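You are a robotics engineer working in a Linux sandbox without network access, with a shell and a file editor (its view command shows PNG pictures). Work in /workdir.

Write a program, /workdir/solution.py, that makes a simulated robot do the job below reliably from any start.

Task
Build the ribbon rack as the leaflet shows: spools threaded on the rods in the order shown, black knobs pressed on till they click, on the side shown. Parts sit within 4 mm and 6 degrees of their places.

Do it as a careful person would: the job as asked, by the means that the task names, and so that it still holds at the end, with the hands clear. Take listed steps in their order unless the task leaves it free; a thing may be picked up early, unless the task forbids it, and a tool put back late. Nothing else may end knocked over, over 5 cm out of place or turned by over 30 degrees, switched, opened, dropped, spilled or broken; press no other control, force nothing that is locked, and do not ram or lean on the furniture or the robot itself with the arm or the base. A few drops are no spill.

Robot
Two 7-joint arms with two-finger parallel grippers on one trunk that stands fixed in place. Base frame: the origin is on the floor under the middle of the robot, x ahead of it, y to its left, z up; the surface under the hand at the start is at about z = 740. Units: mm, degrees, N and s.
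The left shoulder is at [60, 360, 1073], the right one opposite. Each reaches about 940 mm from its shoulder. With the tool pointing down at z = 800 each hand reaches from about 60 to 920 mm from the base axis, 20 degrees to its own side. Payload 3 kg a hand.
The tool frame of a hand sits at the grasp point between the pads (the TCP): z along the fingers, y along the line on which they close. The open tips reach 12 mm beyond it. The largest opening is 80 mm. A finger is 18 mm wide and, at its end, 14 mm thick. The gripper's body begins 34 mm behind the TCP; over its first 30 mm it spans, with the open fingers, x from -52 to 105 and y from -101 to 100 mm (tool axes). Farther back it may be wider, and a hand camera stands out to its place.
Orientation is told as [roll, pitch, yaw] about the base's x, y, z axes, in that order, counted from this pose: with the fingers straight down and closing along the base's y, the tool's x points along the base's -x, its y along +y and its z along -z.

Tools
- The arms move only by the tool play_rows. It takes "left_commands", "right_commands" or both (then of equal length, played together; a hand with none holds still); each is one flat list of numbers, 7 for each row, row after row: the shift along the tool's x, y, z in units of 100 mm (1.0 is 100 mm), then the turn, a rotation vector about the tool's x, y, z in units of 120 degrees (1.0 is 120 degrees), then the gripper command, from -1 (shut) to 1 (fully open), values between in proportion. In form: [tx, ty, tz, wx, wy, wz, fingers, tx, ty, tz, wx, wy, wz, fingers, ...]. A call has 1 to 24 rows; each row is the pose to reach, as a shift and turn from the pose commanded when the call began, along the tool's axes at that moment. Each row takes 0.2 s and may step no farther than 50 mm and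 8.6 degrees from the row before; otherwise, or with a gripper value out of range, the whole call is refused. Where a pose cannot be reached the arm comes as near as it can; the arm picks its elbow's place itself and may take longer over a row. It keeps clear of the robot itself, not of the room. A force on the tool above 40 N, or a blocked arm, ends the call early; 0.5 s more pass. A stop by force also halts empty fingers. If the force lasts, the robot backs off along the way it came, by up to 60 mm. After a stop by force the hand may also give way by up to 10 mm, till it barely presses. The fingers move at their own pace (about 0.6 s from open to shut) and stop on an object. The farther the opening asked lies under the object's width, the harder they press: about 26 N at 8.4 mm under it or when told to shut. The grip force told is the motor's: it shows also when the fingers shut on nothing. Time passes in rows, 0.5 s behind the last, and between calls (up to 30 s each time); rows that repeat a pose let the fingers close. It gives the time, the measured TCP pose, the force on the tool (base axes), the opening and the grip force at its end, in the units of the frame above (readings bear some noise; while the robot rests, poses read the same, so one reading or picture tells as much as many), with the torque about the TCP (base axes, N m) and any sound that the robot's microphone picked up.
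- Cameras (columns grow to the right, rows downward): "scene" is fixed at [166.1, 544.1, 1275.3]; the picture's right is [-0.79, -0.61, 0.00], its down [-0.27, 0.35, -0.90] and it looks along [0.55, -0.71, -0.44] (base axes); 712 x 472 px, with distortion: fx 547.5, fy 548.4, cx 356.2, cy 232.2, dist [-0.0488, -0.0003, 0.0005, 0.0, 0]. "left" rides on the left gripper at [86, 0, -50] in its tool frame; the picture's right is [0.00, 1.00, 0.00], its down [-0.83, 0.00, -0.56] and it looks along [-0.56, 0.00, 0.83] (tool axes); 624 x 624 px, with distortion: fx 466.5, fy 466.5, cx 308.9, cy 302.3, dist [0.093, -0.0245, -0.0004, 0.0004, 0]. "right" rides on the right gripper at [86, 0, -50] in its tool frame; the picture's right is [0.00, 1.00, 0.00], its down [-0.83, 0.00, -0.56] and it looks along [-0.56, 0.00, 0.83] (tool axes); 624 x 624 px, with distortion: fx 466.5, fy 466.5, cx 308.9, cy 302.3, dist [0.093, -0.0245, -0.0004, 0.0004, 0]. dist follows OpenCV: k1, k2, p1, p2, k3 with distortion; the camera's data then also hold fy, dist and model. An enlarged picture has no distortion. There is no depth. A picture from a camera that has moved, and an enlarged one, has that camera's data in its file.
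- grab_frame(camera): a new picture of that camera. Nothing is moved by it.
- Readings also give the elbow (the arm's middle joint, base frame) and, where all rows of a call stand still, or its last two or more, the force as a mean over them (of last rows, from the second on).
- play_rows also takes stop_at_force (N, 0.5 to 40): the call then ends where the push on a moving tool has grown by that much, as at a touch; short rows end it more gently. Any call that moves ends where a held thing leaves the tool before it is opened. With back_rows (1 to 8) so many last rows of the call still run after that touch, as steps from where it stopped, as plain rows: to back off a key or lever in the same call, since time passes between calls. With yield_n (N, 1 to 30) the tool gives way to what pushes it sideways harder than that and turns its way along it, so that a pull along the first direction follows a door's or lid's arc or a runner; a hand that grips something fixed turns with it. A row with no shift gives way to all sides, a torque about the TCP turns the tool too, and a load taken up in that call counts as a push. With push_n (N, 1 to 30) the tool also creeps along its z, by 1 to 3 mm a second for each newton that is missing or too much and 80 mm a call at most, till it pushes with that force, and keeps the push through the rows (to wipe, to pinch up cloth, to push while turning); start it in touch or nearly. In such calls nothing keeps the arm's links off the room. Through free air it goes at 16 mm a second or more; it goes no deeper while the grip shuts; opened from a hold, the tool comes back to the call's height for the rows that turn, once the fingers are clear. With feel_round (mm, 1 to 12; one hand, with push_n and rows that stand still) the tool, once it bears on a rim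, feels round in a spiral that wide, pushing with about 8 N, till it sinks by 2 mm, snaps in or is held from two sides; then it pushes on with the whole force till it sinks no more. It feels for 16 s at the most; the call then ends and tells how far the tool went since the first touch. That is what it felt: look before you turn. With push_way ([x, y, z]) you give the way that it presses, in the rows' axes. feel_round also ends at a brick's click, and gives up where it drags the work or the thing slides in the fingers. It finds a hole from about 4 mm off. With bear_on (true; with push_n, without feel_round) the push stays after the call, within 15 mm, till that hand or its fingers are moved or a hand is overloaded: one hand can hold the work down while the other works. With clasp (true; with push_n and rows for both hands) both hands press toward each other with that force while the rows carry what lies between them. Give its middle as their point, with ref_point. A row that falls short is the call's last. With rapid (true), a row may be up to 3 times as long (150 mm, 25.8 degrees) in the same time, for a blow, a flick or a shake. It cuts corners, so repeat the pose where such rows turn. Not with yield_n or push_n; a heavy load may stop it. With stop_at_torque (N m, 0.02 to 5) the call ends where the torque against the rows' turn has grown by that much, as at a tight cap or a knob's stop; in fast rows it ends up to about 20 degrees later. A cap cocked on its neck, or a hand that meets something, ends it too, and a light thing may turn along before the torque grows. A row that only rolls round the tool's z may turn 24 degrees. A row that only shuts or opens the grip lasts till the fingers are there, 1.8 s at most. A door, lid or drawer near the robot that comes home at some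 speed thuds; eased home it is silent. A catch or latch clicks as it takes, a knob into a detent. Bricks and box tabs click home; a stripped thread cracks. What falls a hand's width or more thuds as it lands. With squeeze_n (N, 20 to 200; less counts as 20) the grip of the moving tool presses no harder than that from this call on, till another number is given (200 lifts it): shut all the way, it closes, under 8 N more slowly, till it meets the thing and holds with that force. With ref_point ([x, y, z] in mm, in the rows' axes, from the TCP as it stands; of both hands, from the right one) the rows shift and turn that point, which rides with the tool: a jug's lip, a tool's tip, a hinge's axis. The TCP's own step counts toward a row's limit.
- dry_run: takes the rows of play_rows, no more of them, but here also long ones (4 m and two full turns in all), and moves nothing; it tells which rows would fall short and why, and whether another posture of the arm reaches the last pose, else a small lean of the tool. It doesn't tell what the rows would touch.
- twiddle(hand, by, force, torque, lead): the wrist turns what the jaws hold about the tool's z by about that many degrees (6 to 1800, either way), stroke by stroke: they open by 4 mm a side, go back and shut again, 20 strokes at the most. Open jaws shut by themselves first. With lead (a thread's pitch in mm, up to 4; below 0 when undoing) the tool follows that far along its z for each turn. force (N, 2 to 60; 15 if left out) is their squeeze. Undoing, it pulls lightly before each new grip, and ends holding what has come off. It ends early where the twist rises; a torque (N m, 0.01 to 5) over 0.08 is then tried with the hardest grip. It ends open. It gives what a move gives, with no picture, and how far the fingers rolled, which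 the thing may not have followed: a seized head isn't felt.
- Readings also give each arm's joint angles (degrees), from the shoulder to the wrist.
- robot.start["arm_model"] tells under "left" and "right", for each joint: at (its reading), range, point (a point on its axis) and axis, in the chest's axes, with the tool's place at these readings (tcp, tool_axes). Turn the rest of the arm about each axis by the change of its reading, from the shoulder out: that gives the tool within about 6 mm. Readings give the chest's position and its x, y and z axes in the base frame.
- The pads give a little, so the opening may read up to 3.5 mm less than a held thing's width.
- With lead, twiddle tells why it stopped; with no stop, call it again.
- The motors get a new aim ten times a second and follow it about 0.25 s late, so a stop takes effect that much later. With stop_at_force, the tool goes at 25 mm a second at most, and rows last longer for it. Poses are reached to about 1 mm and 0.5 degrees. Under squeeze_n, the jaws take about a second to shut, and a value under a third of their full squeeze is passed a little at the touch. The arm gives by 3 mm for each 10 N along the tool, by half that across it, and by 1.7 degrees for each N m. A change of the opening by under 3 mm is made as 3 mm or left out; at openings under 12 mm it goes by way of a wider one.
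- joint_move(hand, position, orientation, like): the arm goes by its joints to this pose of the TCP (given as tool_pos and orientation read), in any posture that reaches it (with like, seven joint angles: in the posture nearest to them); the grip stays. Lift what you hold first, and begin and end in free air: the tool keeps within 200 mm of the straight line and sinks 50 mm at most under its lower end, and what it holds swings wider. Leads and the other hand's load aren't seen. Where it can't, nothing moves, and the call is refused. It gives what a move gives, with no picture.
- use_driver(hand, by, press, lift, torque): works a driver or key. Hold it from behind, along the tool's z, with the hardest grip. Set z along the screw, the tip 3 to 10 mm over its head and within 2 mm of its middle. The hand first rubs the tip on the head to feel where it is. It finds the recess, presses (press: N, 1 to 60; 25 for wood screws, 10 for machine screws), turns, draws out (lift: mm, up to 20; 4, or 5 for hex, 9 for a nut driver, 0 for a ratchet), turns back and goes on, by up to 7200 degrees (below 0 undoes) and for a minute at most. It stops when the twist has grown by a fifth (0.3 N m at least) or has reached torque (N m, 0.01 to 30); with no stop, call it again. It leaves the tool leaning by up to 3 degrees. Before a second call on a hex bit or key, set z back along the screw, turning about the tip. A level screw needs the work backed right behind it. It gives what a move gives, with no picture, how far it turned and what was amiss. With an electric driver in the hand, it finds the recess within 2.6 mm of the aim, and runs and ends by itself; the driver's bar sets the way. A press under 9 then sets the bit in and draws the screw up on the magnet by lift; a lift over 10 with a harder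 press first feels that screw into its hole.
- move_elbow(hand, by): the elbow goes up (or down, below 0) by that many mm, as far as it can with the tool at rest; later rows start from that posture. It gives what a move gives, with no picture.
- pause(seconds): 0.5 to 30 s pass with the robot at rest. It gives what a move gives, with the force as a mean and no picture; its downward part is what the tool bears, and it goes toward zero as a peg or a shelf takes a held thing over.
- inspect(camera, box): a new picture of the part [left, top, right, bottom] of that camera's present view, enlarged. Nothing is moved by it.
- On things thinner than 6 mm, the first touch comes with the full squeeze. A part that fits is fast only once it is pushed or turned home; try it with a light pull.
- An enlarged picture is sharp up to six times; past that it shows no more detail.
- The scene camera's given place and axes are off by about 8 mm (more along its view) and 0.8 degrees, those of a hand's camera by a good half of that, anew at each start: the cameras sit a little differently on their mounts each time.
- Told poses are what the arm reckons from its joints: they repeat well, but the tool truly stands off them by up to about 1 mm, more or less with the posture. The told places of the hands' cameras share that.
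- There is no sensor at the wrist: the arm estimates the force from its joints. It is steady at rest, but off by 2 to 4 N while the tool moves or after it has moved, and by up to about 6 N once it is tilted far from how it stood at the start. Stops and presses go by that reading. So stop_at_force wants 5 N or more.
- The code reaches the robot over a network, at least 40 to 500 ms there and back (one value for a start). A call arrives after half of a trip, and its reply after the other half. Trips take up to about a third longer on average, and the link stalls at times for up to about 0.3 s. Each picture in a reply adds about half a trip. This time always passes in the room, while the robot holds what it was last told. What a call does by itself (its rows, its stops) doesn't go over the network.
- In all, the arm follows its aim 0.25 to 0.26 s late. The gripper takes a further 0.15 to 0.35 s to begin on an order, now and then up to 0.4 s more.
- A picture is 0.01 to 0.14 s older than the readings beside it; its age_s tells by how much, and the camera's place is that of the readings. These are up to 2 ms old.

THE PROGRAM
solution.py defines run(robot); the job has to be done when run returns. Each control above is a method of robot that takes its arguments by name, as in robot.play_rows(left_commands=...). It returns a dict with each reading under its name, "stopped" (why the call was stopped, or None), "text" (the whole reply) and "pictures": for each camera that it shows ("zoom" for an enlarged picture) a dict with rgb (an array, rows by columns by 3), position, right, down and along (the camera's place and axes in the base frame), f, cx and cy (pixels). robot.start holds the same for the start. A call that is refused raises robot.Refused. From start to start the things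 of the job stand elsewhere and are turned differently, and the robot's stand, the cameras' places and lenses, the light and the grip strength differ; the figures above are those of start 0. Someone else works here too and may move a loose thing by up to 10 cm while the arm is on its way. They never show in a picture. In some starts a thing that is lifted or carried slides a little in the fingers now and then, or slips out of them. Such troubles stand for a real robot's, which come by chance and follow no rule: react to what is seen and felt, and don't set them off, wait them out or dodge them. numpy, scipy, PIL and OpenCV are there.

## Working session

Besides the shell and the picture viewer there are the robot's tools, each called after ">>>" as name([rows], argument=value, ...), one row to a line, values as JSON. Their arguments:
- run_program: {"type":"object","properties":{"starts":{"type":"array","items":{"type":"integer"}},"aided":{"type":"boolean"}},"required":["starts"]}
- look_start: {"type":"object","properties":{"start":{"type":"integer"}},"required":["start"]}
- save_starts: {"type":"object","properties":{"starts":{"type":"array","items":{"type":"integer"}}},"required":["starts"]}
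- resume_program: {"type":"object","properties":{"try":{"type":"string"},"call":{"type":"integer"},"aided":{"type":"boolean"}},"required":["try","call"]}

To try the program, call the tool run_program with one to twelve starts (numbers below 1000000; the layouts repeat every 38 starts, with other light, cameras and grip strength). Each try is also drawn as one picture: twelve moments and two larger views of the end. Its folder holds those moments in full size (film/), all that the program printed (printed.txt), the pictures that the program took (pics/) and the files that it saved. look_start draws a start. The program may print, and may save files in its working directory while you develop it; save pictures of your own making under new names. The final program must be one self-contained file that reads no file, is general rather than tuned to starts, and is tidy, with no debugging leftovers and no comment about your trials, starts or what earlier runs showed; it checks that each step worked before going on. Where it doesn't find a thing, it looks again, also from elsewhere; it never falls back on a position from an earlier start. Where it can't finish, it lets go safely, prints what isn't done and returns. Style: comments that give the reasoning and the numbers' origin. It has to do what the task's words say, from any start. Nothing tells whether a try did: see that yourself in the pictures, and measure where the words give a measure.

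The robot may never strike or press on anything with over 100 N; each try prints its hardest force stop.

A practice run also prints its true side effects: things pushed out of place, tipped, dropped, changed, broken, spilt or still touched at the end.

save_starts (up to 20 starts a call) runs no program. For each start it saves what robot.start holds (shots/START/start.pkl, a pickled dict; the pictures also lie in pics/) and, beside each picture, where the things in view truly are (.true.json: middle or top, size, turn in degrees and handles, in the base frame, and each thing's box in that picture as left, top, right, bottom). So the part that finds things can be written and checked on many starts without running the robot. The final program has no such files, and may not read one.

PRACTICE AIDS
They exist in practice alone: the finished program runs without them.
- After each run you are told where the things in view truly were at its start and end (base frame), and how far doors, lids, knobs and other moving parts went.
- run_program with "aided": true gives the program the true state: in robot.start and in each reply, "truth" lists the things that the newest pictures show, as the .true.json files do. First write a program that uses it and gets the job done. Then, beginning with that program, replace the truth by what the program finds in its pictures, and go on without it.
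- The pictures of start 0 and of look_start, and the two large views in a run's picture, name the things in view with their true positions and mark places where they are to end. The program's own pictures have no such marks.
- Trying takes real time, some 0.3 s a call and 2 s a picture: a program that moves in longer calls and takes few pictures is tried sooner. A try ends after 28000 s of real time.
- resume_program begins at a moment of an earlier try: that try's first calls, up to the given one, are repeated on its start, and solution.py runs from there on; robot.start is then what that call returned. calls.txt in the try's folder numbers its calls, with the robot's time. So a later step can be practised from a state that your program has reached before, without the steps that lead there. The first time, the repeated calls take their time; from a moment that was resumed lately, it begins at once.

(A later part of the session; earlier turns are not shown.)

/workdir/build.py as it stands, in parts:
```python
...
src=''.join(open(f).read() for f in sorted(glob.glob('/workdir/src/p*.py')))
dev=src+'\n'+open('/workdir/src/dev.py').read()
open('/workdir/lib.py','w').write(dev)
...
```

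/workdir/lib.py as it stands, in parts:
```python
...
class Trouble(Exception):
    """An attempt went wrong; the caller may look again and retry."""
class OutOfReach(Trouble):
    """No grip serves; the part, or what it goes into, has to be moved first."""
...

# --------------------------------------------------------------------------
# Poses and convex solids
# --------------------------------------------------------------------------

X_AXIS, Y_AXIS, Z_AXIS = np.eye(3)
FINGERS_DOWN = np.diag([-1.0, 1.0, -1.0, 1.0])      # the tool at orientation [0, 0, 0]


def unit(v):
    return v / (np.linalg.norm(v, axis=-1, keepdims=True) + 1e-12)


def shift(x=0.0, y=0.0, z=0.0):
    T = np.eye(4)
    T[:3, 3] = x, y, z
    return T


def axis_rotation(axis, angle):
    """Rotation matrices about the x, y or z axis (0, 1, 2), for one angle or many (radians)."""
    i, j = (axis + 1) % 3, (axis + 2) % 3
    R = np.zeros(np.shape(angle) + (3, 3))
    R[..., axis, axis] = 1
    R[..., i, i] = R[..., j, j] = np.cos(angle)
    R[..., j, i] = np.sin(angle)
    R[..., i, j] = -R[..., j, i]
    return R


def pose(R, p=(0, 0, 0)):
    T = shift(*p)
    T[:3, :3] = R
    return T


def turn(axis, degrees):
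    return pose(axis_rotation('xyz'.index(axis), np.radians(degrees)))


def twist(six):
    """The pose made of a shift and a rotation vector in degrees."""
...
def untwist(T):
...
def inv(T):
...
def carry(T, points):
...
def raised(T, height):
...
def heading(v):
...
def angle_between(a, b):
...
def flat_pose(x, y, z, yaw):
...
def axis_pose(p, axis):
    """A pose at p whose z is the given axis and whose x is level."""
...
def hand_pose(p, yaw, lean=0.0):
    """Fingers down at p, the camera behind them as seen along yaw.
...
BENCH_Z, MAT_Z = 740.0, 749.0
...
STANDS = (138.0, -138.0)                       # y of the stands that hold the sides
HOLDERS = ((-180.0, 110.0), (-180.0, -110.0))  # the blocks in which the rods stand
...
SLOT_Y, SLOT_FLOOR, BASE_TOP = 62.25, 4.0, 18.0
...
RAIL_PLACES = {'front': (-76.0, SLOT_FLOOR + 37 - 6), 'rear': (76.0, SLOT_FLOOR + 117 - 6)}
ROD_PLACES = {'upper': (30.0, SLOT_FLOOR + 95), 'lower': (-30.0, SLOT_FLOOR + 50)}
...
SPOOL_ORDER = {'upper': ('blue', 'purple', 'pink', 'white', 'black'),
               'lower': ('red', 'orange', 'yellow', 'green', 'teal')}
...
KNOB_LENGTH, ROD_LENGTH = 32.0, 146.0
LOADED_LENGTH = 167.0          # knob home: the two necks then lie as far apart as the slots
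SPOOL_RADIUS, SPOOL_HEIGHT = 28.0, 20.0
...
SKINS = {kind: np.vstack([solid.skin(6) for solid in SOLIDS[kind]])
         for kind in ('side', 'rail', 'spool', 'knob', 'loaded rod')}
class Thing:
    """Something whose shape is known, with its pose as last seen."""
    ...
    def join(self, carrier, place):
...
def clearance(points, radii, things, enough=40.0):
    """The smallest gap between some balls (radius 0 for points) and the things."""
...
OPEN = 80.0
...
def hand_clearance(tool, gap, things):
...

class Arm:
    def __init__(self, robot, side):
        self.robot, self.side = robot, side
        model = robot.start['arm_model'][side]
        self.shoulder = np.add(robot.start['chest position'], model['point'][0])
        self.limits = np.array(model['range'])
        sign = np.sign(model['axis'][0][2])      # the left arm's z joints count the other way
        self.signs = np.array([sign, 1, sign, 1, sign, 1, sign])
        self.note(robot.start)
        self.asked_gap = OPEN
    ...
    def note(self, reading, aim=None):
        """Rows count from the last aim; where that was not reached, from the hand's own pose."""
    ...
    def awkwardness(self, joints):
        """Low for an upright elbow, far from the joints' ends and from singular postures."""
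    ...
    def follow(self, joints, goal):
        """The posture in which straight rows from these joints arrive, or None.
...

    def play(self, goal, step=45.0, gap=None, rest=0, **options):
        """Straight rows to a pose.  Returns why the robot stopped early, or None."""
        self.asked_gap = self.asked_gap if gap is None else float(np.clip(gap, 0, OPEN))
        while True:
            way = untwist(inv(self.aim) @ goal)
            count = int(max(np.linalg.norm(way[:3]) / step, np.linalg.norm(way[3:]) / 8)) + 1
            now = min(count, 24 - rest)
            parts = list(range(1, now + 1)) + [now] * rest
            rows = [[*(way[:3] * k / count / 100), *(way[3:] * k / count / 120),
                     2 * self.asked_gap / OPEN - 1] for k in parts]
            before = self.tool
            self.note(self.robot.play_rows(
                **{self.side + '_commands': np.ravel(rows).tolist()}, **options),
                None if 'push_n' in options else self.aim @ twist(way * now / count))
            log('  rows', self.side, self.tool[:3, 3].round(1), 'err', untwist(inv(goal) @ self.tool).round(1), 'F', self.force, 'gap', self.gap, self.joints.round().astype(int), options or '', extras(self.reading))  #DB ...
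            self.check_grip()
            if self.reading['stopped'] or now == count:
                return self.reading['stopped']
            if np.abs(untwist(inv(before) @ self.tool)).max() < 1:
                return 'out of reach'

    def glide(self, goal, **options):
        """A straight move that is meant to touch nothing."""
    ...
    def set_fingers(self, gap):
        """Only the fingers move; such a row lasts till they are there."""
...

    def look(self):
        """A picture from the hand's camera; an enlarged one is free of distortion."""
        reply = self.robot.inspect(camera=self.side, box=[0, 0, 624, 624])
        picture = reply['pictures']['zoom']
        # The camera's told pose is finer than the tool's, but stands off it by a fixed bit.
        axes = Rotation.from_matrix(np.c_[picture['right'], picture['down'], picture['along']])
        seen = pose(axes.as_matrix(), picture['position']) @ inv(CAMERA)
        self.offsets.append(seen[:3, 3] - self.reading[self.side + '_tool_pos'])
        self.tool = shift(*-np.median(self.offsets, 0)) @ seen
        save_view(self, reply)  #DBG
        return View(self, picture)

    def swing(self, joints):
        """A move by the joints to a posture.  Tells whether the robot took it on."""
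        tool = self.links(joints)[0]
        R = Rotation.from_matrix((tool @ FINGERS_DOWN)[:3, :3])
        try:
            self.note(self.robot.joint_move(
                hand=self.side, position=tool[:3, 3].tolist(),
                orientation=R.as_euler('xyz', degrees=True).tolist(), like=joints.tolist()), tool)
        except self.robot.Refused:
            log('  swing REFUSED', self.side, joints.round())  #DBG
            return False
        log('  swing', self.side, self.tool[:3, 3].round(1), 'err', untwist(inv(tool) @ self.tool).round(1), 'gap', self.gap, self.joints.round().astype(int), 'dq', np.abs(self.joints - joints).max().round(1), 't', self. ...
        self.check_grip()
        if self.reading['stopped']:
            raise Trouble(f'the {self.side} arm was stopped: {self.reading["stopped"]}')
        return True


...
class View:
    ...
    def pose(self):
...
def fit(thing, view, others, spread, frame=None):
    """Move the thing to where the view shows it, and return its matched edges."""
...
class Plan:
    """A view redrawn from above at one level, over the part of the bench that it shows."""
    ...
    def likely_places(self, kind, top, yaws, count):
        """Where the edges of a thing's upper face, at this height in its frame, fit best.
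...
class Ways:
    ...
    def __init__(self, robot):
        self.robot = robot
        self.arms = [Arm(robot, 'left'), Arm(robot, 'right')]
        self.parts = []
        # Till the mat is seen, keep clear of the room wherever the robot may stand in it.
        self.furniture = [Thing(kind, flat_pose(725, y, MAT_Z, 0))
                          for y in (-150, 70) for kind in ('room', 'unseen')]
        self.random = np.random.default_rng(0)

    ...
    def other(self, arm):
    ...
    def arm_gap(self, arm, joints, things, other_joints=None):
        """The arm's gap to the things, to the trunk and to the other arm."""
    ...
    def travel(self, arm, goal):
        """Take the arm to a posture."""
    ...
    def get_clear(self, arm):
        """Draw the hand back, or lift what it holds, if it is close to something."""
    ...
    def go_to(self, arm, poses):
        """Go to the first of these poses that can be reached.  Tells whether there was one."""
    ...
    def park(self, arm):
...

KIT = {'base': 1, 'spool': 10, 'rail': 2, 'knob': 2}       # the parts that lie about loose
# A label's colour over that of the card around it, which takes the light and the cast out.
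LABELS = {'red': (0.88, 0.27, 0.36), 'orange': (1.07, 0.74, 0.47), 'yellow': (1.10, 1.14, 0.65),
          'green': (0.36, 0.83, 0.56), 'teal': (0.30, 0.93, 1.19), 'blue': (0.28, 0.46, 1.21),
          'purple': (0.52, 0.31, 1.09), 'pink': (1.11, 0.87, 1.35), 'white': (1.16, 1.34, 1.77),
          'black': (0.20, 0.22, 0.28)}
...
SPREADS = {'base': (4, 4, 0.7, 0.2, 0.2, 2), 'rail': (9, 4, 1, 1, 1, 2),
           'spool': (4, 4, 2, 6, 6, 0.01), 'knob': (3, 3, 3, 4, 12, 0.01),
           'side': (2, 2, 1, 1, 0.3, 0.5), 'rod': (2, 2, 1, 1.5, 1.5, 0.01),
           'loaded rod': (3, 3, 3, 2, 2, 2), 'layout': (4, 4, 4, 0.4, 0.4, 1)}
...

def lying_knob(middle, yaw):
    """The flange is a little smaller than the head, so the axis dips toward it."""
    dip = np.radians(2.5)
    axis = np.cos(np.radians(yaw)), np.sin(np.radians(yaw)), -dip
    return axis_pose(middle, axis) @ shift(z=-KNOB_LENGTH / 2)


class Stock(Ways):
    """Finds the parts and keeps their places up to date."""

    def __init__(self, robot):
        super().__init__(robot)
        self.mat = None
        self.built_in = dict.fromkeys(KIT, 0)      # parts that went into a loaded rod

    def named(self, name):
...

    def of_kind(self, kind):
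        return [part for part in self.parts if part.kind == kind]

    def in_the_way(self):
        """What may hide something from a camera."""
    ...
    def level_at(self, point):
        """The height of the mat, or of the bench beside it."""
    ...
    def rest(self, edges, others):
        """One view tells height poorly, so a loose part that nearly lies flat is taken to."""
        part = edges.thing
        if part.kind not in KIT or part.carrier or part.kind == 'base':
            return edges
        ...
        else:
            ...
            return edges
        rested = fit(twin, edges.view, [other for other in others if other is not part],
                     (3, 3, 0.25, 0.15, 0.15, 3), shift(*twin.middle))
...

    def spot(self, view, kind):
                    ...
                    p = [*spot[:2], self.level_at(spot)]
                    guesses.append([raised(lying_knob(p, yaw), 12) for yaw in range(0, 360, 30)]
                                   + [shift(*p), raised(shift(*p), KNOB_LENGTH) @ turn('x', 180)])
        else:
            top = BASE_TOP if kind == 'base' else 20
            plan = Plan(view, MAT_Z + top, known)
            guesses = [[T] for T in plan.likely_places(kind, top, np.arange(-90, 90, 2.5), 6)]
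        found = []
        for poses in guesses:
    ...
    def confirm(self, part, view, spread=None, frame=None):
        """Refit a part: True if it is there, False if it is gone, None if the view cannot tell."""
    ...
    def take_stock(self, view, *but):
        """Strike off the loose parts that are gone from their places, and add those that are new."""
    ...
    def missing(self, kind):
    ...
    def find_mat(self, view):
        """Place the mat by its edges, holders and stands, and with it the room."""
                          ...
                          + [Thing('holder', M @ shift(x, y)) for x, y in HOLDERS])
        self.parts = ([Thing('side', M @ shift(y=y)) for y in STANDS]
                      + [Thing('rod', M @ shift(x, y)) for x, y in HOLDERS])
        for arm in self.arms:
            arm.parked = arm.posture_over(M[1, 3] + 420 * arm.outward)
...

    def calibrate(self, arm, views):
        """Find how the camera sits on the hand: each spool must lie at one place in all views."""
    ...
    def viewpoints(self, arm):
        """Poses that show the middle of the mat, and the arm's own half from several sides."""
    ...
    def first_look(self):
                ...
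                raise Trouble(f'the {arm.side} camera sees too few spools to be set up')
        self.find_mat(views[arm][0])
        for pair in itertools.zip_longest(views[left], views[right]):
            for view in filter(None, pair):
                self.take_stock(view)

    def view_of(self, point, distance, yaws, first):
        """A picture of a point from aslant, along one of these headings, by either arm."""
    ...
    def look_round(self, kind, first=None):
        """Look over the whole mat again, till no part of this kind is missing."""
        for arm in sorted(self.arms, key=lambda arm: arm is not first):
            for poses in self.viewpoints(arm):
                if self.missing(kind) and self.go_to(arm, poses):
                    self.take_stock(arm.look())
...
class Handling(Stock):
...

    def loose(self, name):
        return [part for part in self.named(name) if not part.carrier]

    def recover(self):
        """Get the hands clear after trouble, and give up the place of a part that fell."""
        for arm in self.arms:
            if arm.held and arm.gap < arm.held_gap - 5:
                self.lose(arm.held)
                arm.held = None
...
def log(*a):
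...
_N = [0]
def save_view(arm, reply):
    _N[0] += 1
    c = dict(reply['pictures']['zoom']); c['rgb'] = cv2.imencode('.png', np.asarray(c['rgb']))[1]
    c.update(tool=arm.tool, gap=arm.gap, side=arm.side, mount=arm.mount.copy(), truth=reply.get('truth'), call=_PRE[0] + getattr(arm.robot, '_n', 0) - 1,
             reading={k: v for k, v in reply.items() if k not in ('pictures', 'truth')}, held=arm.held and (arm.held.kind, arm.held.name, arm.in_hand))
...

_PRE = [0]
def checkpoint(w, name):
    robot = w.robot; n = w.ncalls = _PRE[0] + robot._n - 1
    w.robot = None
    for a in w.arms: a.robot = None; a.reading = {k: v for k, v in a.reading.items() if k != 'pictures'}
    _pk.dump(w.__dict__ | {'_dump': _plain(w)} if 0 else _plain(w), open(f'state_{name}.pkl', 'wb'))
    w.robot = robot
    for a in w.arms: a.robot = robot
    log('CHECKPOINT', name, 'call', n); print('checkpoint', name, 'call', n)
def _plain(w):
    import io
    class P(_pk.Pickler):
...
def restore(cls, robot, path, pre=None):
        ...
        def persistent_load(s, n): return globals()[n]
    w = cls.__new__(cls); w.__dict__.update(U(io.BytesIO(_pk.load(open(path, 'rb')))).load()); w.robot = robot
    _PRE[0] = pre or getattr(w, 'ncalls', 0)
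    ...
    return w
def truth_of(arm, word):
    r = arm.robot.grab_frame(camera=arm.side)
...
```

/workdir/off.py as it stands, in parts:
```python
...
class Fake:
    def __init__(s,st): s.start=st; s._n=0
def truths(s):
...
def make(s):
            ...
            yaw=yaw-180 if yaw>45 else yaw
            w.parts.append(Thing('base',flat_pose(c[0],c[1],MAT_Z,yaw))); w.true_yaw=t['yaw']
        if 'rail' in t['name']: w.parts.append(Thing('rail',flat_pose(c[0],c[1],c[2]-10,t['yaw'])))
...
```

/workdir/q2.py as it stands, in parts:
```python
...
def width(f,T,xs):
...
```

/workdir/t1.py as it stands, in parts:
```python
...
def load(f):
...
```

View /workdir/runs/022_start2/film.png

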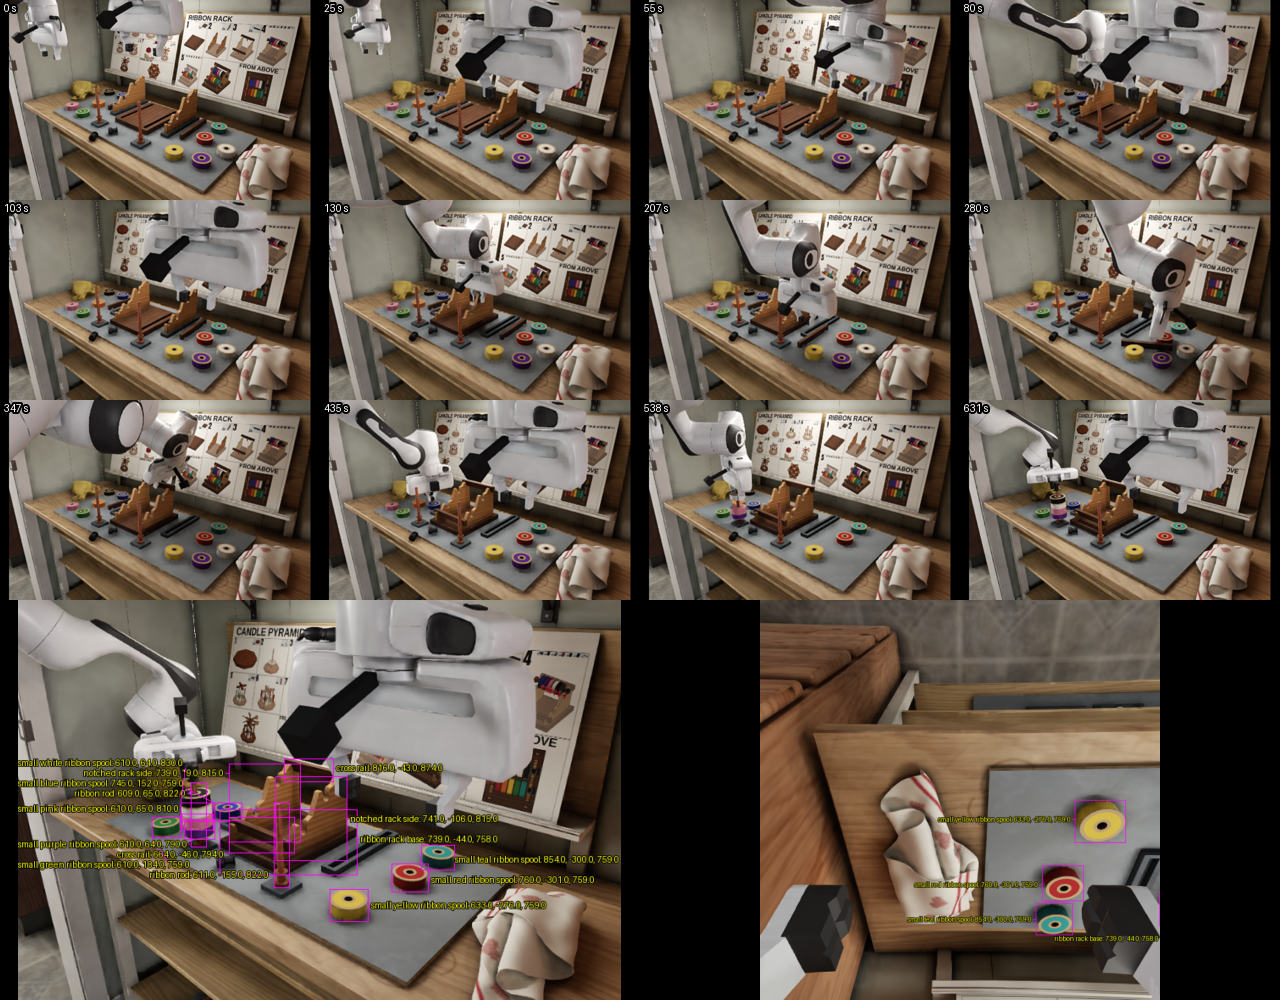

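```bash
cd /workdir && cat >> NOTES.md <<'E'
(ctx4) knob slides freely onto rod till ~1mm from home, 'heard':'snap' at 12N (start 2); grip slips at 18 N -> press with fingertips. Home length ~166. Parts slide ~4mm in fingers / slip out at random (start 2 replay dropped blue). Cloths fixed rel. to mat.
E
cp -r src src_bak4
python3 - <<'E'
p='/workdir/src/p7_handling.py'
open(p,'w').write('''# --------------------------------------------------------------------------
# Grips
# --------------------------------------------------------------------------

# tool: the hand's pose in the part's frame; width: the part's, between the pads.
Grip = namedtuple('Grip', 'cost tool opening width')
AWKWARD = 7.5       # a grip's cost; plain ones cost under 4, those at the edge of reach up to 7


def tip_depth(lean):
    """How far the fingertips' lowest corner lies under the TCP."""
    return 12 * np.cos(np.radians(lean)) + 9 * abs(np.sin(np.radians(lean)))


def side_grips():
    """Over the side's centre of gravity, on solid wood, with the palm clear of its tall end."""
    return [Grip(abs(lean) / 15, hand_pose((13, 0, 93), 0, lean), 34, 12)
            for lean in (0, 10, 20, -10, -20, -30)]


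def rail_grips():
    """Best taken toward its end under the camera, which then shows whether it has slid.

    The fingertips stay 2 mm above the mat.  The other grips only serve to get a rail out of
    a tight place: by its top edge beside a stand, near an end, or with the hand keeled over.
    """
    grips = []
    for x, lean, keel, (opening, tips) in itertools.product(
            (-12, 0, -28, 15, 30, -50, 50, -68, 68), (0, 14, 26, -15, -30, -42), (0, 12, -12),
            ((28, 2), (20, 2), (24, 14.2))):
        makeshift = (tips > 2) + (keel != 0) + (abs(x) > 30)
        cost = abs(lean) / 20 + abs(x + 12) / 20 + 3 * (x > 0) + (opening < 26)
        height = tips + tip_depth(lean) + abs(keel) / 12 * (1.5 + opening / 10)
        if not (keel and lean not in (0, -30)):
            tool = shift(z=height) @ turn('x', keel) @ hand_pose((x, 0, 0), 0, lean)
            grips.append(Grip(cost + AWKWARD * makeshift, tool, opening, 12))
    return grips


def spool_grips():
    """Across the rim, the fingertips 2.5 mm above its lower face.

    The steep leans turn a spool that has landed on its edge flat again.
    """
    return [Grip(abs(lean) / 25 + (opening < 70) + 3 * (abs(lean) > 30),
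                 hand_pose((0, 0, tip_depth(lean) - 7.5), 90, lean), opening, 2 * SPOOL_RADIUS)
            for lean in (0, 12, 22, -15, -30, -45, -60, -75) for opening in (74, 65)]


def knob_grips():
    """Across the head, as deep as the ground allows, from any angle to the knob's axis.

    A lying knob has to be turned upright; at 50 degrees both ends of the way share that turn.
    """
    return [Grip(abs(abs(angle) - 50) / 40 + (angle < 0) + (opening < 36) + (depth - 2.5) / 8,
                 shift(z=8) @ turn('z', 90) @ turn('y', -angle) @ shift(z=-depth), opening, 24)
            for angle in range(-170, 181, 10) for opening in (40, 32) for depth in (2.5, 4.5, 6.5)]


def rod_grips():
    """By the knob's head, aslant, with the fingertips 3 mm short of the rack's side."""
    return [Grip(abs(angle - 55) / 20,
                 hand_pose((0, 0, LOADED_LENGTH - 12 + tip_depth(angle)), 90, 0) @ shift(x=3)
                 @ turn('y', -angle), 38, 24) for angle in (35, 45, 55, 62)]


GRIPS = {kind: sorted(grips(), key=lambda grip: grip.cost) for kind, grips in (
    ('side', side_grips), ('rail', rail_grips), ('spool', spool_grips), ('knob', knob_grips),
    ('loaded rod', rod_grips))}


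def likenesses(kind, at, rolls=(0,)):
    """The poses that a part at this one cannot be told from; a grip serves at each of them.

    Grips on round parts close along x, so on a lying part x is kept level, or rolled as given.
    """
    if kind in ('side', 'rail'):
        return [at] if kind == 'side' else [at, at @ turn('z', 180)]
    upright = abs(at[2, 2]) > 0.7
    spins = range(0, 360, 15) if upright else [roll + half for roll in rolls for half in (0, 180)]
    axes = [at[:3, 2]]
    if kind == 'spool':
        axes = [at[:3, 2] * np.sign(at[2, 2])] if upright else [at[:3, 2], -at[:3, 2]]
    return [axis_pose(at[:3, 3], axis) @ turn('z', spin) for axis in axes for spin in spins]


# --------------------------------------------------------------------------
# Picking up and putting down
# --------------------------------------------------------------------------

HOVER = 75.0        # this far back from a grip, the camera looks right at it
CLOSE = 40.0        # and from here the fingertips are still above the parts that lie flat
LIFT = 35.0         # clears a stand, a holder and the parts that lie flat
TOUCH = 10.0        # N; well over what the arm's force reading errs by while it moves
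TRIES = 6

# Postures at a part: drawn back along the fingers, and lifted straight up.
Station = namedtuple('Station', 'cost back above')
Choice = namedtuple('Choice', 'cost part at arm grip station')


def blend(start, goal, share):
    return start @ twist(share * untwist(inv(start) @ goal))


class Handling(Stock):
    """Chooses grips, and carries parts without losing track of how they lie in the fingers."""

    def hand_gap(self, part, tool, opening, ends):
        """The hand's least gap to other things, up to 15 mm, on straight ways from a grip."""
        rest = [thing for thing in self.things(part) if thing.kind not in GROUND]
        gap = 15.0
        for share, end in itertools.product((0, 0.2, 0.4, 0.7, 1), ends):
            if gap > 0:
                gap = min(gap, hand_clearance(blend(tool, end, share), opening, rest))
        return gap

    def station(self, arm, part, at, grip, rise):
        """Can the arm grip the part at this pose, coming along the fingers, and lift it?"""
        tool, things = at @ grip.tool, self.things(part)
        ends = tool @ shift(z=-HOVER), raised(tool, rise)
        ground = [thing for thing in things if thing.kind in GROUND]
        if (tool[2, 2] > 0.3
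                or hand_clearance(tool, grip.opening, ground + [Thing(part.kind, at)]) < 1.2):
            return None
        postures = list(arm.choices(tool, arm.joints, 3))
        gap = self.hand_gap(part, tool, grip.opening, ends) if postures else 0
        for joints in postures if gap > 2 else ():
            way = [joints] + [arm.follow(joints, end) for end in ends]
            if all(q is not None and self.arm_gap(arm, q, things, self.other(arm).parked) > 8
                   for q in way):
                cost = np.mean([arm.awkwardness(q) for q in way]) + 3 * (1 - gap / 15) ** 2
                return Station(cost, *way[1:])
        return None

    def best_place(self, arm, part, grip, places, rise):
        """The easiest of the places (cost, pose) for a part so held, as (cost, pose, station)."""
        best = (np.inf, None, None)
        for cost, place in sorted(places, key=lambda place: place[0]):
            for at in likenesses(part.kind, place, (0, 15, -15, 30, -30)):
                station = cost < best[0] - 0.3 and self.station(arm, part, at, grip, rise)
                if station and cost + station.cost < best[0]:
                    best = (cost + station.cost, at, station)
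        return best

    def best_grip(self, part, places, rise):
        """The easiest way to take the part to one of the places."""
        best = Choice(np.inf, part, None, None, None, None)
        poses = likenesses(part.kind, part.at)
        for grip, arm in itertools.product(GRIPS[part.kind], self.arms):
            if grip.cost < best.cost - 0.3:
                stations = [(self.station(arm, part, at, grip, LIFT), at) for at in poses]
                station, at = min(stations, key=lambda pair: pair[0].cost if pair[0] else np.inf)
                if station and grip.cost + station.cost < best.cost:
                    placing = self.best_place(arm, part, grip, places, rise)[0]
                    if grip.cost + station.cost + placing < best.cost:
                        best = Choice(grip.cost + station.cost + placing, part, at, arm, grip,
                                      station)
        return best

    def pick(self, choice):
        """Take a part and lift it."""
        _, part, part.at, arm, grip, station = choice
        log('pick', part.name, arm.side, 'cost', round(choice.cost, 1), untwist(grip.tool).round(), grip.opening, 'tool z', (part.at @ grip.tool)[:3, 2].round(2), 't', arm.reading['t'])  #DBG
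        self.park(self.other(arm))
        if abs(arm.gap - grip.opening) > 3:
            arm.set_fingers(grip.opening)
        self.travel(arm, station.back)
        # Someone may move things at any time, so look on arrival and again just short of the part.
        for back in (CLOSE, 0):
            view, planned = arm.look(), part.at @ grip.tool
            if not self.confirm(part, view):
                self.lose(part)
                self.take_stock(view)
                raise Trouble(f'the {part.name} is not where it was')
            self.take_stock(view, part)
            tool = part.at @ grip.tool
            if (np.abs(untwist(inv(planned) @ tool)).max() > 10
                    or self.hand_gap(part, tool, grip.opening, [tool @ shift(z=-HOVER)]) < 0.5):
                raise Trouble(f'the {part.name} does not lie as it seemed to')
            if arm.play(tool @ shift(z=-back), step=25, stop_at_force=TOUCH, rest=1):
                arm.glide(tool @ shift(z=-HOVER))
                raise Trouble(f'the fingers met something on their way to the {part.name}')
        arm.in_hand = inv(arm.tool) @ part.at
        arm.set_fingers(0)
        # The pads give, so the opening reads up to 3.5 mm under the width.
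        if not -4.5 < arm.gap - grip.width < 1.5:
            arm.set_fingers(grip.opening)
            arm.glide(tool @ shift(z=-HOVER), step=15)
            raise Trouble(f'the fingers did not shut squarely on the {part.name}')
        arm.held, arm.grip, arm.held_gap = part, grip, arm.gap
        arm.glide(raised(arm.tool, LIFT), step=12)
        self.check_hold(arm, arm.look())

    def fetch(self, name, place, rise):
        """Get a loose part of this name into a hand that can take it to the place."""
        for arm in self.arms:
            if arm.held:
                return arm
        if not self.loose(name):
            self.look_round('spool' if name in LABELS else name)

        def worth(part):
            return self.best_grip(part, [(0, place)], rise)

        for last in (False, False, True):
            choices = sorted(map(worth, self.loose(name)), key=lambda choice: choice.cost)
            if not choices:
                raise Trouble(f'no {name} is to be seen')
            best = choices[0]
            log('costs', [round(float(c.cost), 2) for c in choices])  #DBG
            # An awkward grip is a risk too, so lay the part better first if that helps much.
            if last or best.cost < AWKWARD or best.part.kind not in KIT or not any(
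                    self.move_aside(choice.part, worth, best.cost - 3) for choice in choices):
                break
        if best.arm is None:
            raise OutOfReach(f'no grip takes the {name} to its place')
        self.pick(best)
        return best.arm

    def free_places(self, part, keep_out=()):
        """Where the part could lie on the mat, as (cost, pose), roomy places first."""
        around = [thing for thing in self.things(part) if thing.kind not in GROUND] + [*keep_out]
        skin, places = SKINS[part.kind][::3], []
        for x, y in itertools.product(range(-205, 60, 26), range(-338, 339, 26)):
            p = carry(self.mat.at, (x, y, 0))
            if clearance(p[None] + [0, 0, 10], 0, around) < 25:
                continue
            for yaw in range(0, *{'spool': (1, 1), 'rail': (180, 30)}.get(part.kind, (360, 45))):
                at = resting(part.kind, p, yaw)
                points = carry(at, skin)
                gap = clearance(points, 0, around, 50)
                if gap > 10 and all(self.level_at(points[i]) == MAT_Z for i in
                                    (*points[:, :2].argmin(0), *points[:, :2].argmax(0))):
                    places.append((4 * (1 - gap / 50) + np.linalg.norm(p - part.middle) / 300, at))
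        return sorted(places, key=lambda place: place[0])

    def move_aside(self, part, worth=None, limit=np.inf, keep_out=()):
        """Lay the part down elsewhere, if that brings its worth (a cost) under the limit."""
        before, places = part.at, []
        for cost, at in self.free_places(part, keep_out)[:60]:
            part.at = at
            later = worth(part).cost if worth else 0
            if later < limit:
                places.append((cost + later, at))
            if len(places) == 12:
                break
        part.at = before
        choice = self.best_grip(part, places, LIFT)
        log('aside', part.name, len(places), round(choice.cost, 2))  #DBG
        if choice.arm:
            self.pick(choice)
            self.put_down(choice.arm, places)
        return choice.arm is not None

    def put_down(self, arm, places):
        part, at = arm.held, self.bring(arm, places, LIFT)
        view = arm.look()
        self.check_hold(arm, view)
        self.take_stock(view)
        if not self.station(arm, part, at, arm.grip._replace(tool=inv(arm.in_hand)), LIFT):
            raise Trouble(f'the place for the {part.name} is no longer free')
        self.hold_at(arm, raised(at, 10), step=15, stop_at_force=TOUCH)
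        self.hold_at(arm, raised(at, -1.5), step=3, stop_at_force=TOUCH)
        self.let_go(arm)
        if not self.confirm(part, arm.look()):
            self.lose(part)

    def hold_at(self, arm, at, **options):
        """Move the held part to this pose; tells whether it met something on the way."""
        return arm.play(at @ inv(arm.in_hand), rest=1, **options)

    def check_hold(self, arm, view):
        """See how the part lies in the fingers now; it may have slid or turned on the pads."""
        part = arm.held
        before = view.tool @ arm.in_hand
        # The pads leave a part free to slide along the tool's x and z, and to turn about its y.
        spreads, frame = ((2, 0.7, 2, 0.5, 2, 0.5), (7, 0.7, 7, 1, 12, 1)), view.tool
        if part.kind == 'rail':      # seen lengthwise, it shows neither its height nor its pitch
            spreads, frame = ((4, 0.7, 0.02, 0.3, 0.02, 0.5),), before
        for spread in spreads:
            part.at = before
            edges = fit(part, view, [], spread, frame)
            log('   hold', part.name, 'support', round(edges.support, 2), 'share', round(edges.share, 2), 'moved', untwist(inv(view.tool) @ part.at @ inv(arm.in_hand)).round(2))  #DBG
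            if edges.support > 0.5:
                arm.in_hand = inv(view.tool) @ part.at
                return
        part.at = before

    def bring(self, arm, places, rise):
        """Carry the held part to above the easiest of the places, and return its pose there."""
        grip = arm.grip._replace(tool=inv(arm.in_hand))
        _, at, station = self.best_place(arm, arm.held, grip, places, rise)
        if station is None:
            raise Trouble(f'as it lies in the fingers, the {arm.held.name} cannot reach its place')
        self.travel(arm, station.above)
        return at

    def let_go(self, arm):
        """Open the fingers as far as they were for the grip, and draw them back."""
        arm.held.at = arm.tool @ arm.in_hand
        arm.held = None
        arm.set_fingers(arm.grip.opening)
        arm.glide(arm.tool @ shift(z=-HOVER), step=15)

    def recover(self, lay_down):
        """Get the hands clear after trouble, and give up the place of a part that fell."""
        for arm in self.arms:
            arm.wait(1.5)      # lets the fingers shut and a fallen part come to rest
            if arm.held and arm.gap < arm.held_gap - 5:
                self.lose(arm.held)
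                arm.held = None
            self.get_clear(arm)
            if arm.held and lay_down:
                self.put_down(arm, self.free_places(arm.held)[:40])

    def persist(self, step, *args):
        """Repeat a step, which checks its own result, till it is done."""
        for attempt in range(TRIES):
            try:
                if attempt:      # a part that has failed twice gets a new grip
                    self.recover(lay_down=attempt % 2 == 0)
                return step(*args)
            except Trouble as trouble:
                print(f'Trouble: {trouble}.')
                log('TROUBLE', trouble)  #DBG
                last = trouble
        raise last


''')

p='/workdir/src/p8_steps.py'
open(p,'w').write('''# --------------------------------------------------------------------------
# The leaflet's steps
# --------------------------------------------------------------------------

# How far the rack may stand from where it was last seen, after being worked on.
NUDGED = (1.5, 1.5, 0.4, 0.1, 0.1, 0.5)
# The base's middle, along the mat's x, from which the arms reach all of the rack: farther back
# the leaflet's ledge is in the hand's way, farther forward the rods' holders.
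WORKING_PLACE = -50.0
HOME = 2.5          # a part that stops higher than this over its place has caught on an edge
FIRM = 32.0         # N; push fits take up to 25, and the force reading errs by some


class Builder(Handling):
    def height_left(self, arm, at):
        """How far the held part is above this pose."""
        return (arm.tool @ arm.in_hand)[2, 3] - at[2, 3]

    def sight_rack(self, arm):
        """See the held part and the rack in one picture, so that the arm's errors cancel."""
        view = arm.look()
        self.check_hold(arm, view)
        self.see_rack(view)

    def see_rack(self, view):
        base = self.base
        base.at = flat_pose(*base.at[:2, 3], MAT_Z, heading(base.at[:3, 0]))
        if not any(self.confirm(base, view, spread) is not False for spread in (NUDGED, None)):
            before = base.at
            self.look_for_base(view)
            if np.abs(untwist(inv(before) @ base.at)).max() > 3:
                raise Trouble('the base has been moved')

    def inspect_fit(self, part, place, arm):
        """Look at the rack from aslant; the part counts as built in if it lies at its place."""
        ahead = heading(self.base.at[:3, 0])
        turns = (50, -50, 25, -25, 90, -90) if part.kind == 'side' else (0, 25, -25, 50, -50, 90)
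        view = self.view_of(part.middle, 230, [ahead + a for a in turns], arm)
        self.see_rack(view)
        if not any(self.confirm(part, view, (size, size, size, size / 2, size / 2, size / 2))
                   for size in (2, 6)):
            self.lose(part)
            raise Trouble(f'the {part.name} is not where it was put')
        wanted = Thing(part.kind, self.base.at @ place)
        miss = np.linalg.norm(part.middle - wanted.middle)
        slant = max(angle_between(part.at[:3, k], wanted.at[:3, k])
                    for k in ((2,) if part.kind == 'loaded rod' else (0, 2)))
        log('FIT', part.name, round(miss, 1), round(slant, 1), untwist(inv(wanted.at) @ part.at).round(1), truth_of(arm, part.name[-3:]))  #DBG
        if miss > 3.2 or slant > 4.5:      # the task allows 4 mm and 6 degrees
            raise Trouble(f'the {part.name} has not gone home')
        part.join(self.base, inv(self.base.at) @ part.at)

    # ---- steps 1 and 2

    def working_pose(self):
        """The base squared to the mat, the way it lies; it looks the same from both ends."""
        yaw = heading((inv(self.mat.at) @ self.base.at)[:3, 0])
        return self.mat.at @ flat_pose(WORKING_PLACE, 0, 0, 90 * round(yaw / 90))

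    def clear_working_place(self):
        """Move away what lies where the base is to go, or so near that no finger would fit."""
        swept = [Thing('base', blend(self.base.at, self.working_pose(), k / 2)) for k in range(3)]
        for part in [part for part in self.parts if part.kind in KIT and not part.carrier]:
            skin = carry(part.at, SKINS[part.kind])
            if part in self.parts and clearance(skin, 0, swept) < 22:
                self.move_aside(part, keep_out=swept)

    def fit_side(self, y):
        """A slot is only 1 mm longer than a side, so set one corner in first and then level it."""
        place = shift(0, y, SLOT_FLOOR)
        arm = self.fetch('side', self.base.at @ place, 50)
        side = arm.held
        self.bring(arm, [(0, self.base.at @ place)], 50)
        self.sight_rack(arm)

        def tipped(x, z, angle, across=0):
            corner = self.base.at @ place @ shift(x - 90, across, z)
            return corner @ turn('y', -angle) @ shift(x=90)

        # The side's foot is tapered and forgives 2.3 mm across the slot.
        for across in (0, 0, 3, -3):
            self.hold_at(arm, tipped(2.5, 19, 2.5), step=20)
            self.sight_rack(arm)
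            for way in ((2.5, 17, 2.5), (2.5, 10, 2.5), (-1.5, 10, 2.5), (-1.5, 8, 0), (0, -4, 0)):
                if self.hold_at(arm, tipped(*way, across), step=2, stop_at_force=TOUCH):
                    break
            log('SIDE left', across, way, round(self.height_left(arm, self.base.at @ place), 1))  #DBG
            if self.height_left(arm, self.base.at @ place) < HOME:
                break
            arm.glide(raised(arm.tool, 20 - self.height_left(arm, self.base.at @ place)), step=10)
        else:
            raise Trouble('the side does not go into its slot')
        self.slide_base(arm)
        self.let_go(arm)
        self.inspect_fit(side, place, arm)

    def slide_base(self, arm):
        """The side in its slot serves as a handle to bring the base to the working place."""
        goal, held = self.working_pose(), inv(self.base.at) @ arm.tool
        if np.abs(untwist(inv(self.base.at) @ goal) * (1, 1, 0, 0, 0, 2)).max() > 4:
            stopped = arm.play(raised(goal @ held, 1), step=4, turn_step=1.5, rest=1,
                               stop_at_force=20)
            log('SLIDE', stopped, untwist(inv(goal) @ arm.tool @ inv(held)).round(1))  #DBG
            self.base.at = arm.tool @ inv(held)

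    # ---- step 3

    def across_sides(self, place):
        """Move a place that spans the rack to suit the sides, which have play in their slots."""
        x, _, z = place[:3, 3]
        ends = [carry(side.place, (x, 0, z - SLOT_FLOOR)) for side in self.named('side')]
        right, left = sorted(ends, key=lambda end: end[1])
        middle = (left + right) / 2
        return flat_pose(*middle[:2], 0, heading(left - right) - 90) @ shift(x=-x) @ place

    def fit_rail(self, which):
        x, z = RAIL_PLACES[which]
        seat = self.base.at @ shift(x, 0, z) @ turn('z', 90)
        arm = self.fetch('rail', seat, 35)
        rail, place = arm.held, inv(self.base.at) @ self.bring(arm, [(0, seat)], 35)
        self.sight_rack(arm)
        self.hold_at(arm, raised(self.base.at @ place, 17), step=15)
        self.sight_rack(arm)
        # The bevels forgive 1.5 mm either way, so steps of 2 miss nothing.  A rail that misses
        # the seats stops 8 high; one that enters them but misses with its own notches, 6 high.
        offset, untried = np.zeros(2), [[2, -2], [2, -2, 4, -4]]
        while True:
            seat = self.base.at @ shift(*offset) @ self.across_sides(place)
            self.hold_at(arm, raised(seat, 12), step=10)
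            self.hold_at(arm, raised(seat, -8), step=2, stop_at_force=TOUCH)
            left = self.height_left(arm, seat)
            log('RAIL left', offset, round(left, 1))  #DBG
            axis = int(left < 6.6 or not untried[0])
            if left < HOME or not untried[axis]:
                break
            offset[axis] = untried[axis].pop(0)
            arm.glide(raised(arm.tool, 12 - left), step=10)
        self.let_go(arm)
        self.inspect_fit(rail, place, arm)

    # ---- steps 4 and 5

    def lower_onto(self, arm, rod, place, above, below):
        """Lower the held part from above the rod's tip to just under its place on the rod."""
        for count, offset in enumerate([(0, 0), (0, 0), (2.5, 0), (-2.5, 0), (0, 2.5), (0, -2.5)]):
            if count < 2:
                view = arm.look()
                self.check_hold(arm, view)
                self.confirm(rod, view, (1.5, 1.5, 0.7, 0.4, 0.4, 0.01))
            goal = rod.at @ shift(*offset) @ place
            self.hold_at(arm, raised(goal, above), step=20)
            self.hold_at(arm, raised(goal, -below), step=3, stop_at_force=7)
            left = self.height_left(arm, goal)
            log('ONTO', arm.held.name, offset, round(left, 1))  #DBG
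            if left < 5:
                return
            arm.glide(raised(arm.tool, above + 10 - left), step=15)
        raise Trouble(f'the {arm.held.name} does not go on the rod')

    def see_on_rod(self, part, rod, place, arm):
        """Check that a part which was let go has come to lie at this place on the rod."""
        part.at, spread = rod.at @ place, (1.2, 1.2, 2, 1, 1, 0.01)
        if not (self.confirm(part, arm.look(), spread) or self.confirm(
                part, self.view_of(part.middle, 200, (0, 40, -40), arm), spread)):
            self.lose(part)
            raise Trouble(f'the {part.name} is not on the rod')
        part.join(rod, place)

    def thread(self, colour, rod, count):
        """Slide a spool down the rod as far as the palm allows, and let it drop from there."""
        rests = KNOB_LENGTH + SPOOL_HEIGHT * (count + 0.5)
        low = max(ROD_LENGTH - 32, rests + 1)
        clear = ROD_LENGTH + 15 - low
        arm = self.fetch(colour, rod.at @ shift(z=low), clear + 40)
        spool = arm.held
        place = inv(rod.at) @ self.bring(arm, [(0, rod.at @ shift(z=low))], clear + 40)
        self.lower_onto(arm, rod, place, clear, 0)
        self.let_go(arm)
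        self.see_on_rod(spool, rod, shift(z=rests), arm)

    def set_knob(self, rod):
        """The socket slides freely over the rod's last 11 mm, but for the very last one."""
        top = rod.at @ shift(z=LOADED_LENGTH) @ turn('x', 180)
        arm = self.fetch('knob', top, 35)
        knob, place = arm.held, inv(rod.at) @ self.bring(arm, [(0, top)], 35)
        self.robot.heard.clear()
        self.lower_onto(arm, rod, place, 15, 2)
        self.let_go(arm)
        self.see_on_rod(knob, rod, place, arm)

    def press_knob(self, rod):
        """Push with the shut fingertips, since a knob slides in the grip from about 18 N on."""
        top = carry(rod.at, (0, 0, LOADED_LENGTH))
        poses = [hand_pose(top + (0, 0, 12 + CLOSE), yaw) for yaw in (0, 30, -30, 60, -60)]
        for arm in sorted(self.arms, key=lambda arm: np.linalg.norm(arm.tool[:3, 3] - top)):
            if not self.has_clicked() and self.go_to(arm, poses):
                arm.set_fingers(0)
                above = arm.aim
                arm.glide(above @ shift(z=CLOSE - 4), step=20, stop_at_force=TOUCH)
                # The arm gives by 3 mm for each 10 N.
                arm.play(above @ shift(z=CLOSE + 14), step=1, stop_at_force=FIRM)
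                log('PRESS', arm.tool[2, 3] - 12 - top[2], arm.force, self.robot.heard)  #DBG
                arm.glide(above, step=20)
                break
        if not self.has_clicked():
            raise Trouble('the knob has not clicked')
        # From here on rod, spools and knob are one part.
        for part in [part for part in self.parts if part.carrier is rod]:
            self.parts.remove(part)
            self.built_in[part.kind] += 1
        rod.kind = rod.name = 'loaded rod'

    def has_clicked(self):
        return any(word in sound for sound in self.robot.heard for word in ('snap', 'click'))

    def lay_rod(self, which):
        """The knob goes to the rack's right, which is its -y."""
        x, z = ROD_PLACES[which]
        notches = self.base.at @ shift(x, LOADED_LENGTH / 2, z) @ turn('x', 90)
        arm = self.fetch('loaded rod', notches, 75)
        rod, place = arm.held, inv(self.base.at) @ self.bring(arm, [(0, notches)], 75)
        # Straight from above, the lower rod's spools would pass the upper's by 4 mm only.
        for forward, height in ((6, 45), (1.5, 23), (0, -4)):
            self.sight_rack(arm)
            way = shift(-forward * (which == 'lower'), 0, height)
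            stopped = self.hold_at(arm, self.base.at @ way @ self.across_sides(place),
                                   step=8 if height > 0 else 3, stop_at_force=7)
            log('ROD left', round(self.height_left(arm, self.base.at @ place), 1), stopped)  #DBG
            if stopped:
                break
        if self.height_left(arm, self.base.at @ place) > 9:
            raise Trouble('the rod has not found its notches')
        self.let_go(arm)
        self.inspect_fit(rod, place, arm)

    # ---- the whole job

    def steps(self):
        """The steps in the leaflet's order, as (what it is, method, arguments)."""
        yield 'clearing the base', self.clear_working_place, ()
        # If the base lies crosswise, its right slot is the nearer one.
        for name, y in (('right', -SLOT_Y), ('left', SLOT_Y)):
            yield f'the {name} side', self.fit_side, (y,)
        for which in ('rear', 'front'):
            yield f'the {which} rail', self.fit_rail, (which,)
        for (which, colours), rod in zip(SPOOL_ORDER.items(), self.rods):
            for count, colour in enumerate(colours):
                yield f'the {colour} spool', self.thread, (colour, rod, count)
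            yield f'setting the {which} knob on', self.set_knob, (rod,)
            yield f'pressing the {which} knob home', self.press_knob, (rod,)
            yield f'laying the {which} rod in', self.lay_rod, (which,)

    def finish(self):
        """Put down whatever is still held, and take both hands away from the work."""
        self.recover(lay_down=True)
        for arm in self.arms:
            self.park(arm)


def run(robot):
    builder = Builder(robot)
    left_to_do = ['the whole rack']
    try:
        builder.persist(builder.first_look)
        steps = list(builder.steps())
        left_to_do = [name for name, _, _ in steps]
        for _, step, arguments in steps:
            builder.persist(step, *arguments)
            left_to_do.pop(0)
            checkpoint(builder, len(steps) - len(left_to_do))  #DBG
    except Trouble:
        print('Not done:', ', '.join(left_to_do) + '.')
    try:
        builder.persist(builder.finish)
    except Trouble:
        print('Not done: taking the hands away.')
''')

# ---- p6
p='/workdir/src/p6_stock.py'; s=open(p).read()
s=s.replace("KIT = {'base': 1, 'spool': 10, 'rail': 2, 'knob': 2}       # the parts that lie about loose","KIT = {'spool': 10, 'rail': 2, 'knob': 2}       # the small parts that lie about loose\nGROUND = ('mat', 'bench')")
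a=s.index('def lying_knob'); b=s.index('class Stock')
s=s[:a]+'''def resting(kind, point, yaw):
    """The pose of a part that lies level with its middle over the point; a side stands."""
    T = flat_pose(*point, yaw)
    if kind == 'knob':      # its flange is smaller than its head, so the axis dips toward that
        return T @ shift(z=11.7) @ turn('y', 92.5) @ shift(z=-KNOB_LENGTH / 2)
    if kind == 'loaded rod':
        return T @ shift(z=SPOOL_RADIUS) @ turn('y', 90) @ shift(z=-LOADED_LENGTH / 2)
    return T @ shift(z=SPOOL_HEIGHT / 2 * (kind == 'spool'))


'''+s[b:]
s=s.replace("""        self.mat = None
""","""        self.mat = self.base = None
        self.rods = []
""")
s=s.replace("""    def of_kind(self, kind):""","""    def loose(self, name):
        return [part for part in self.named(name) if not part.carrier]

    def lose(self, part):
        if part.kind in KIT and part in self.parts:
            self.parts.remove(part)

    def of_kind(self, kind):""")
a=s.index("        if part.kind not in KIT or part.carrier or part.kind == 'base':"); b=s.index("        rested = fit(twin")
s=s[:a]+'''        if part.kind not in KIT or part.carrier:
            return edges
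        point, up = (*part.middle[:2], self.level_at(part.middle)), part.at[:3, 2]
        flat = Thing(part.kind, resting(part.kind, point, heading(up)))
        if part.kind == 'knob' and abs(up[2]) > 0.7:
            flat.at = axis_pose(np.add(point, (0, 0, KNOB_LENGTH * (up[2] < 0))), Z_AXIS * up[2])
        if (angle_between(up, flat.at[:3, 2]) > (12 if part.kind == 'knob' else 5)
                or abs(flat.middle[2] - part.middle[2]) > 6):
            return edges
        righting = Rotation.align_vectors([flat.at[:3, 2]], [up])[0].as_matrix()
        twin = Thing(part.kind, pose(righting @ part.at[:3, :3], flat.at[:3, 3]))
'''+s[b:]
s=s.replace("guesses.append([raised(lying_knob(p, yaw), 12) for yaw in range(0, 360, 30)]","guesses.append([resting(kind, p, yaw) for yaw in range(0, 360, 30)]")
s=s.replace("""            top = BASE_TOP if kind == 'base' else 20
            plan = Plan(view, MAT_Z + top, known)
            guesses = [[T] for T in plan.likely_places(kind, top, np.arange(-90, 90, 2.5), 6)]
""","""            plan = Plan(view, MAT_Z + 20, known)
            guesses = [[T] for T in plan.likely_places(kind, 20, np.arange(-90, 90, 2.5), 6)]
""")
s=s.replace("""        self.parts = ([Thing('side', M @ shift(y=y)) for y in STANDS]
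                      + [Thing('rod', M @ shift(x, y)) for x, y in HOLDERS])
""","""        self.base = Thing('base', M @ shift(x=-20))
        self.rods = [Thing('rod', M @ shift(x, y)) for x, y in HOLDERS]
        self.parts = [self.base, *self.rods] + [Thing('side', M @ shift(y=y)) for y in STANDS]
""")
s=s.replace("""    def calibrate(self, arm, views):""",'''    def find_base(self, view, ahead):
        """Find the base, with what is built on it; of its two like ends, take that lying ahead."""
        base, before, found = self.base, self.base.at, []
        others = [thing for thing in self.in_the_way() if base not in (thing, thing.carrier)]
        plan = Plan(view, MAT_Z + BASE_TOP, others)
        for base.at in plan.likely_places('base', BASE_TOP, ahead + np.arange(-90, 90, 2.5), 6):
            edges = fit(base, view, self.in_the_way(), SPREADS['base'])
            log('   spot base', base.middle.round(1), round(heading(base.at[:3, 0]), 1), 'support', round(edges.support, 2), 'share', round(edges.share, 2))  #DBG
            if edges.share > 0.25 and edges.support > 0.65:
                found.append((edges.support, base.at))
        base.at = max(found, key=lambda pair: pair[0], default=(0, before))[1]
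        return bool(found)

    def look_for_base(self, view):
        ahead = heading(self.base.at[:3, 0])
        views = (arm.look() for arm in self.arms if not arm.held
                 for poses in self.viewpoints(arm)[:3] if self.go_to(arm, poses))
        if not any(self.find_base(view, ahead) for view in itertools.chain([view], views)):
            raise Trouble('the base is nowhere to be seen')

    def calibrate(self, arm, views):''')
s=s.replace("""        self.find_mat(views[arm][0])
""","""        self.find_mat(views[arm][0])
        # The rack is built with its tall end to the back or, on a crosswise base, to the right.
        if not any(self.find_base(view, -45) for arm in self.arms for view in views[arm]):
            raise Trouble('the base is nowhere to be seen')
""")
s=s.replace("""            for poses in self.viewpoints(arm):
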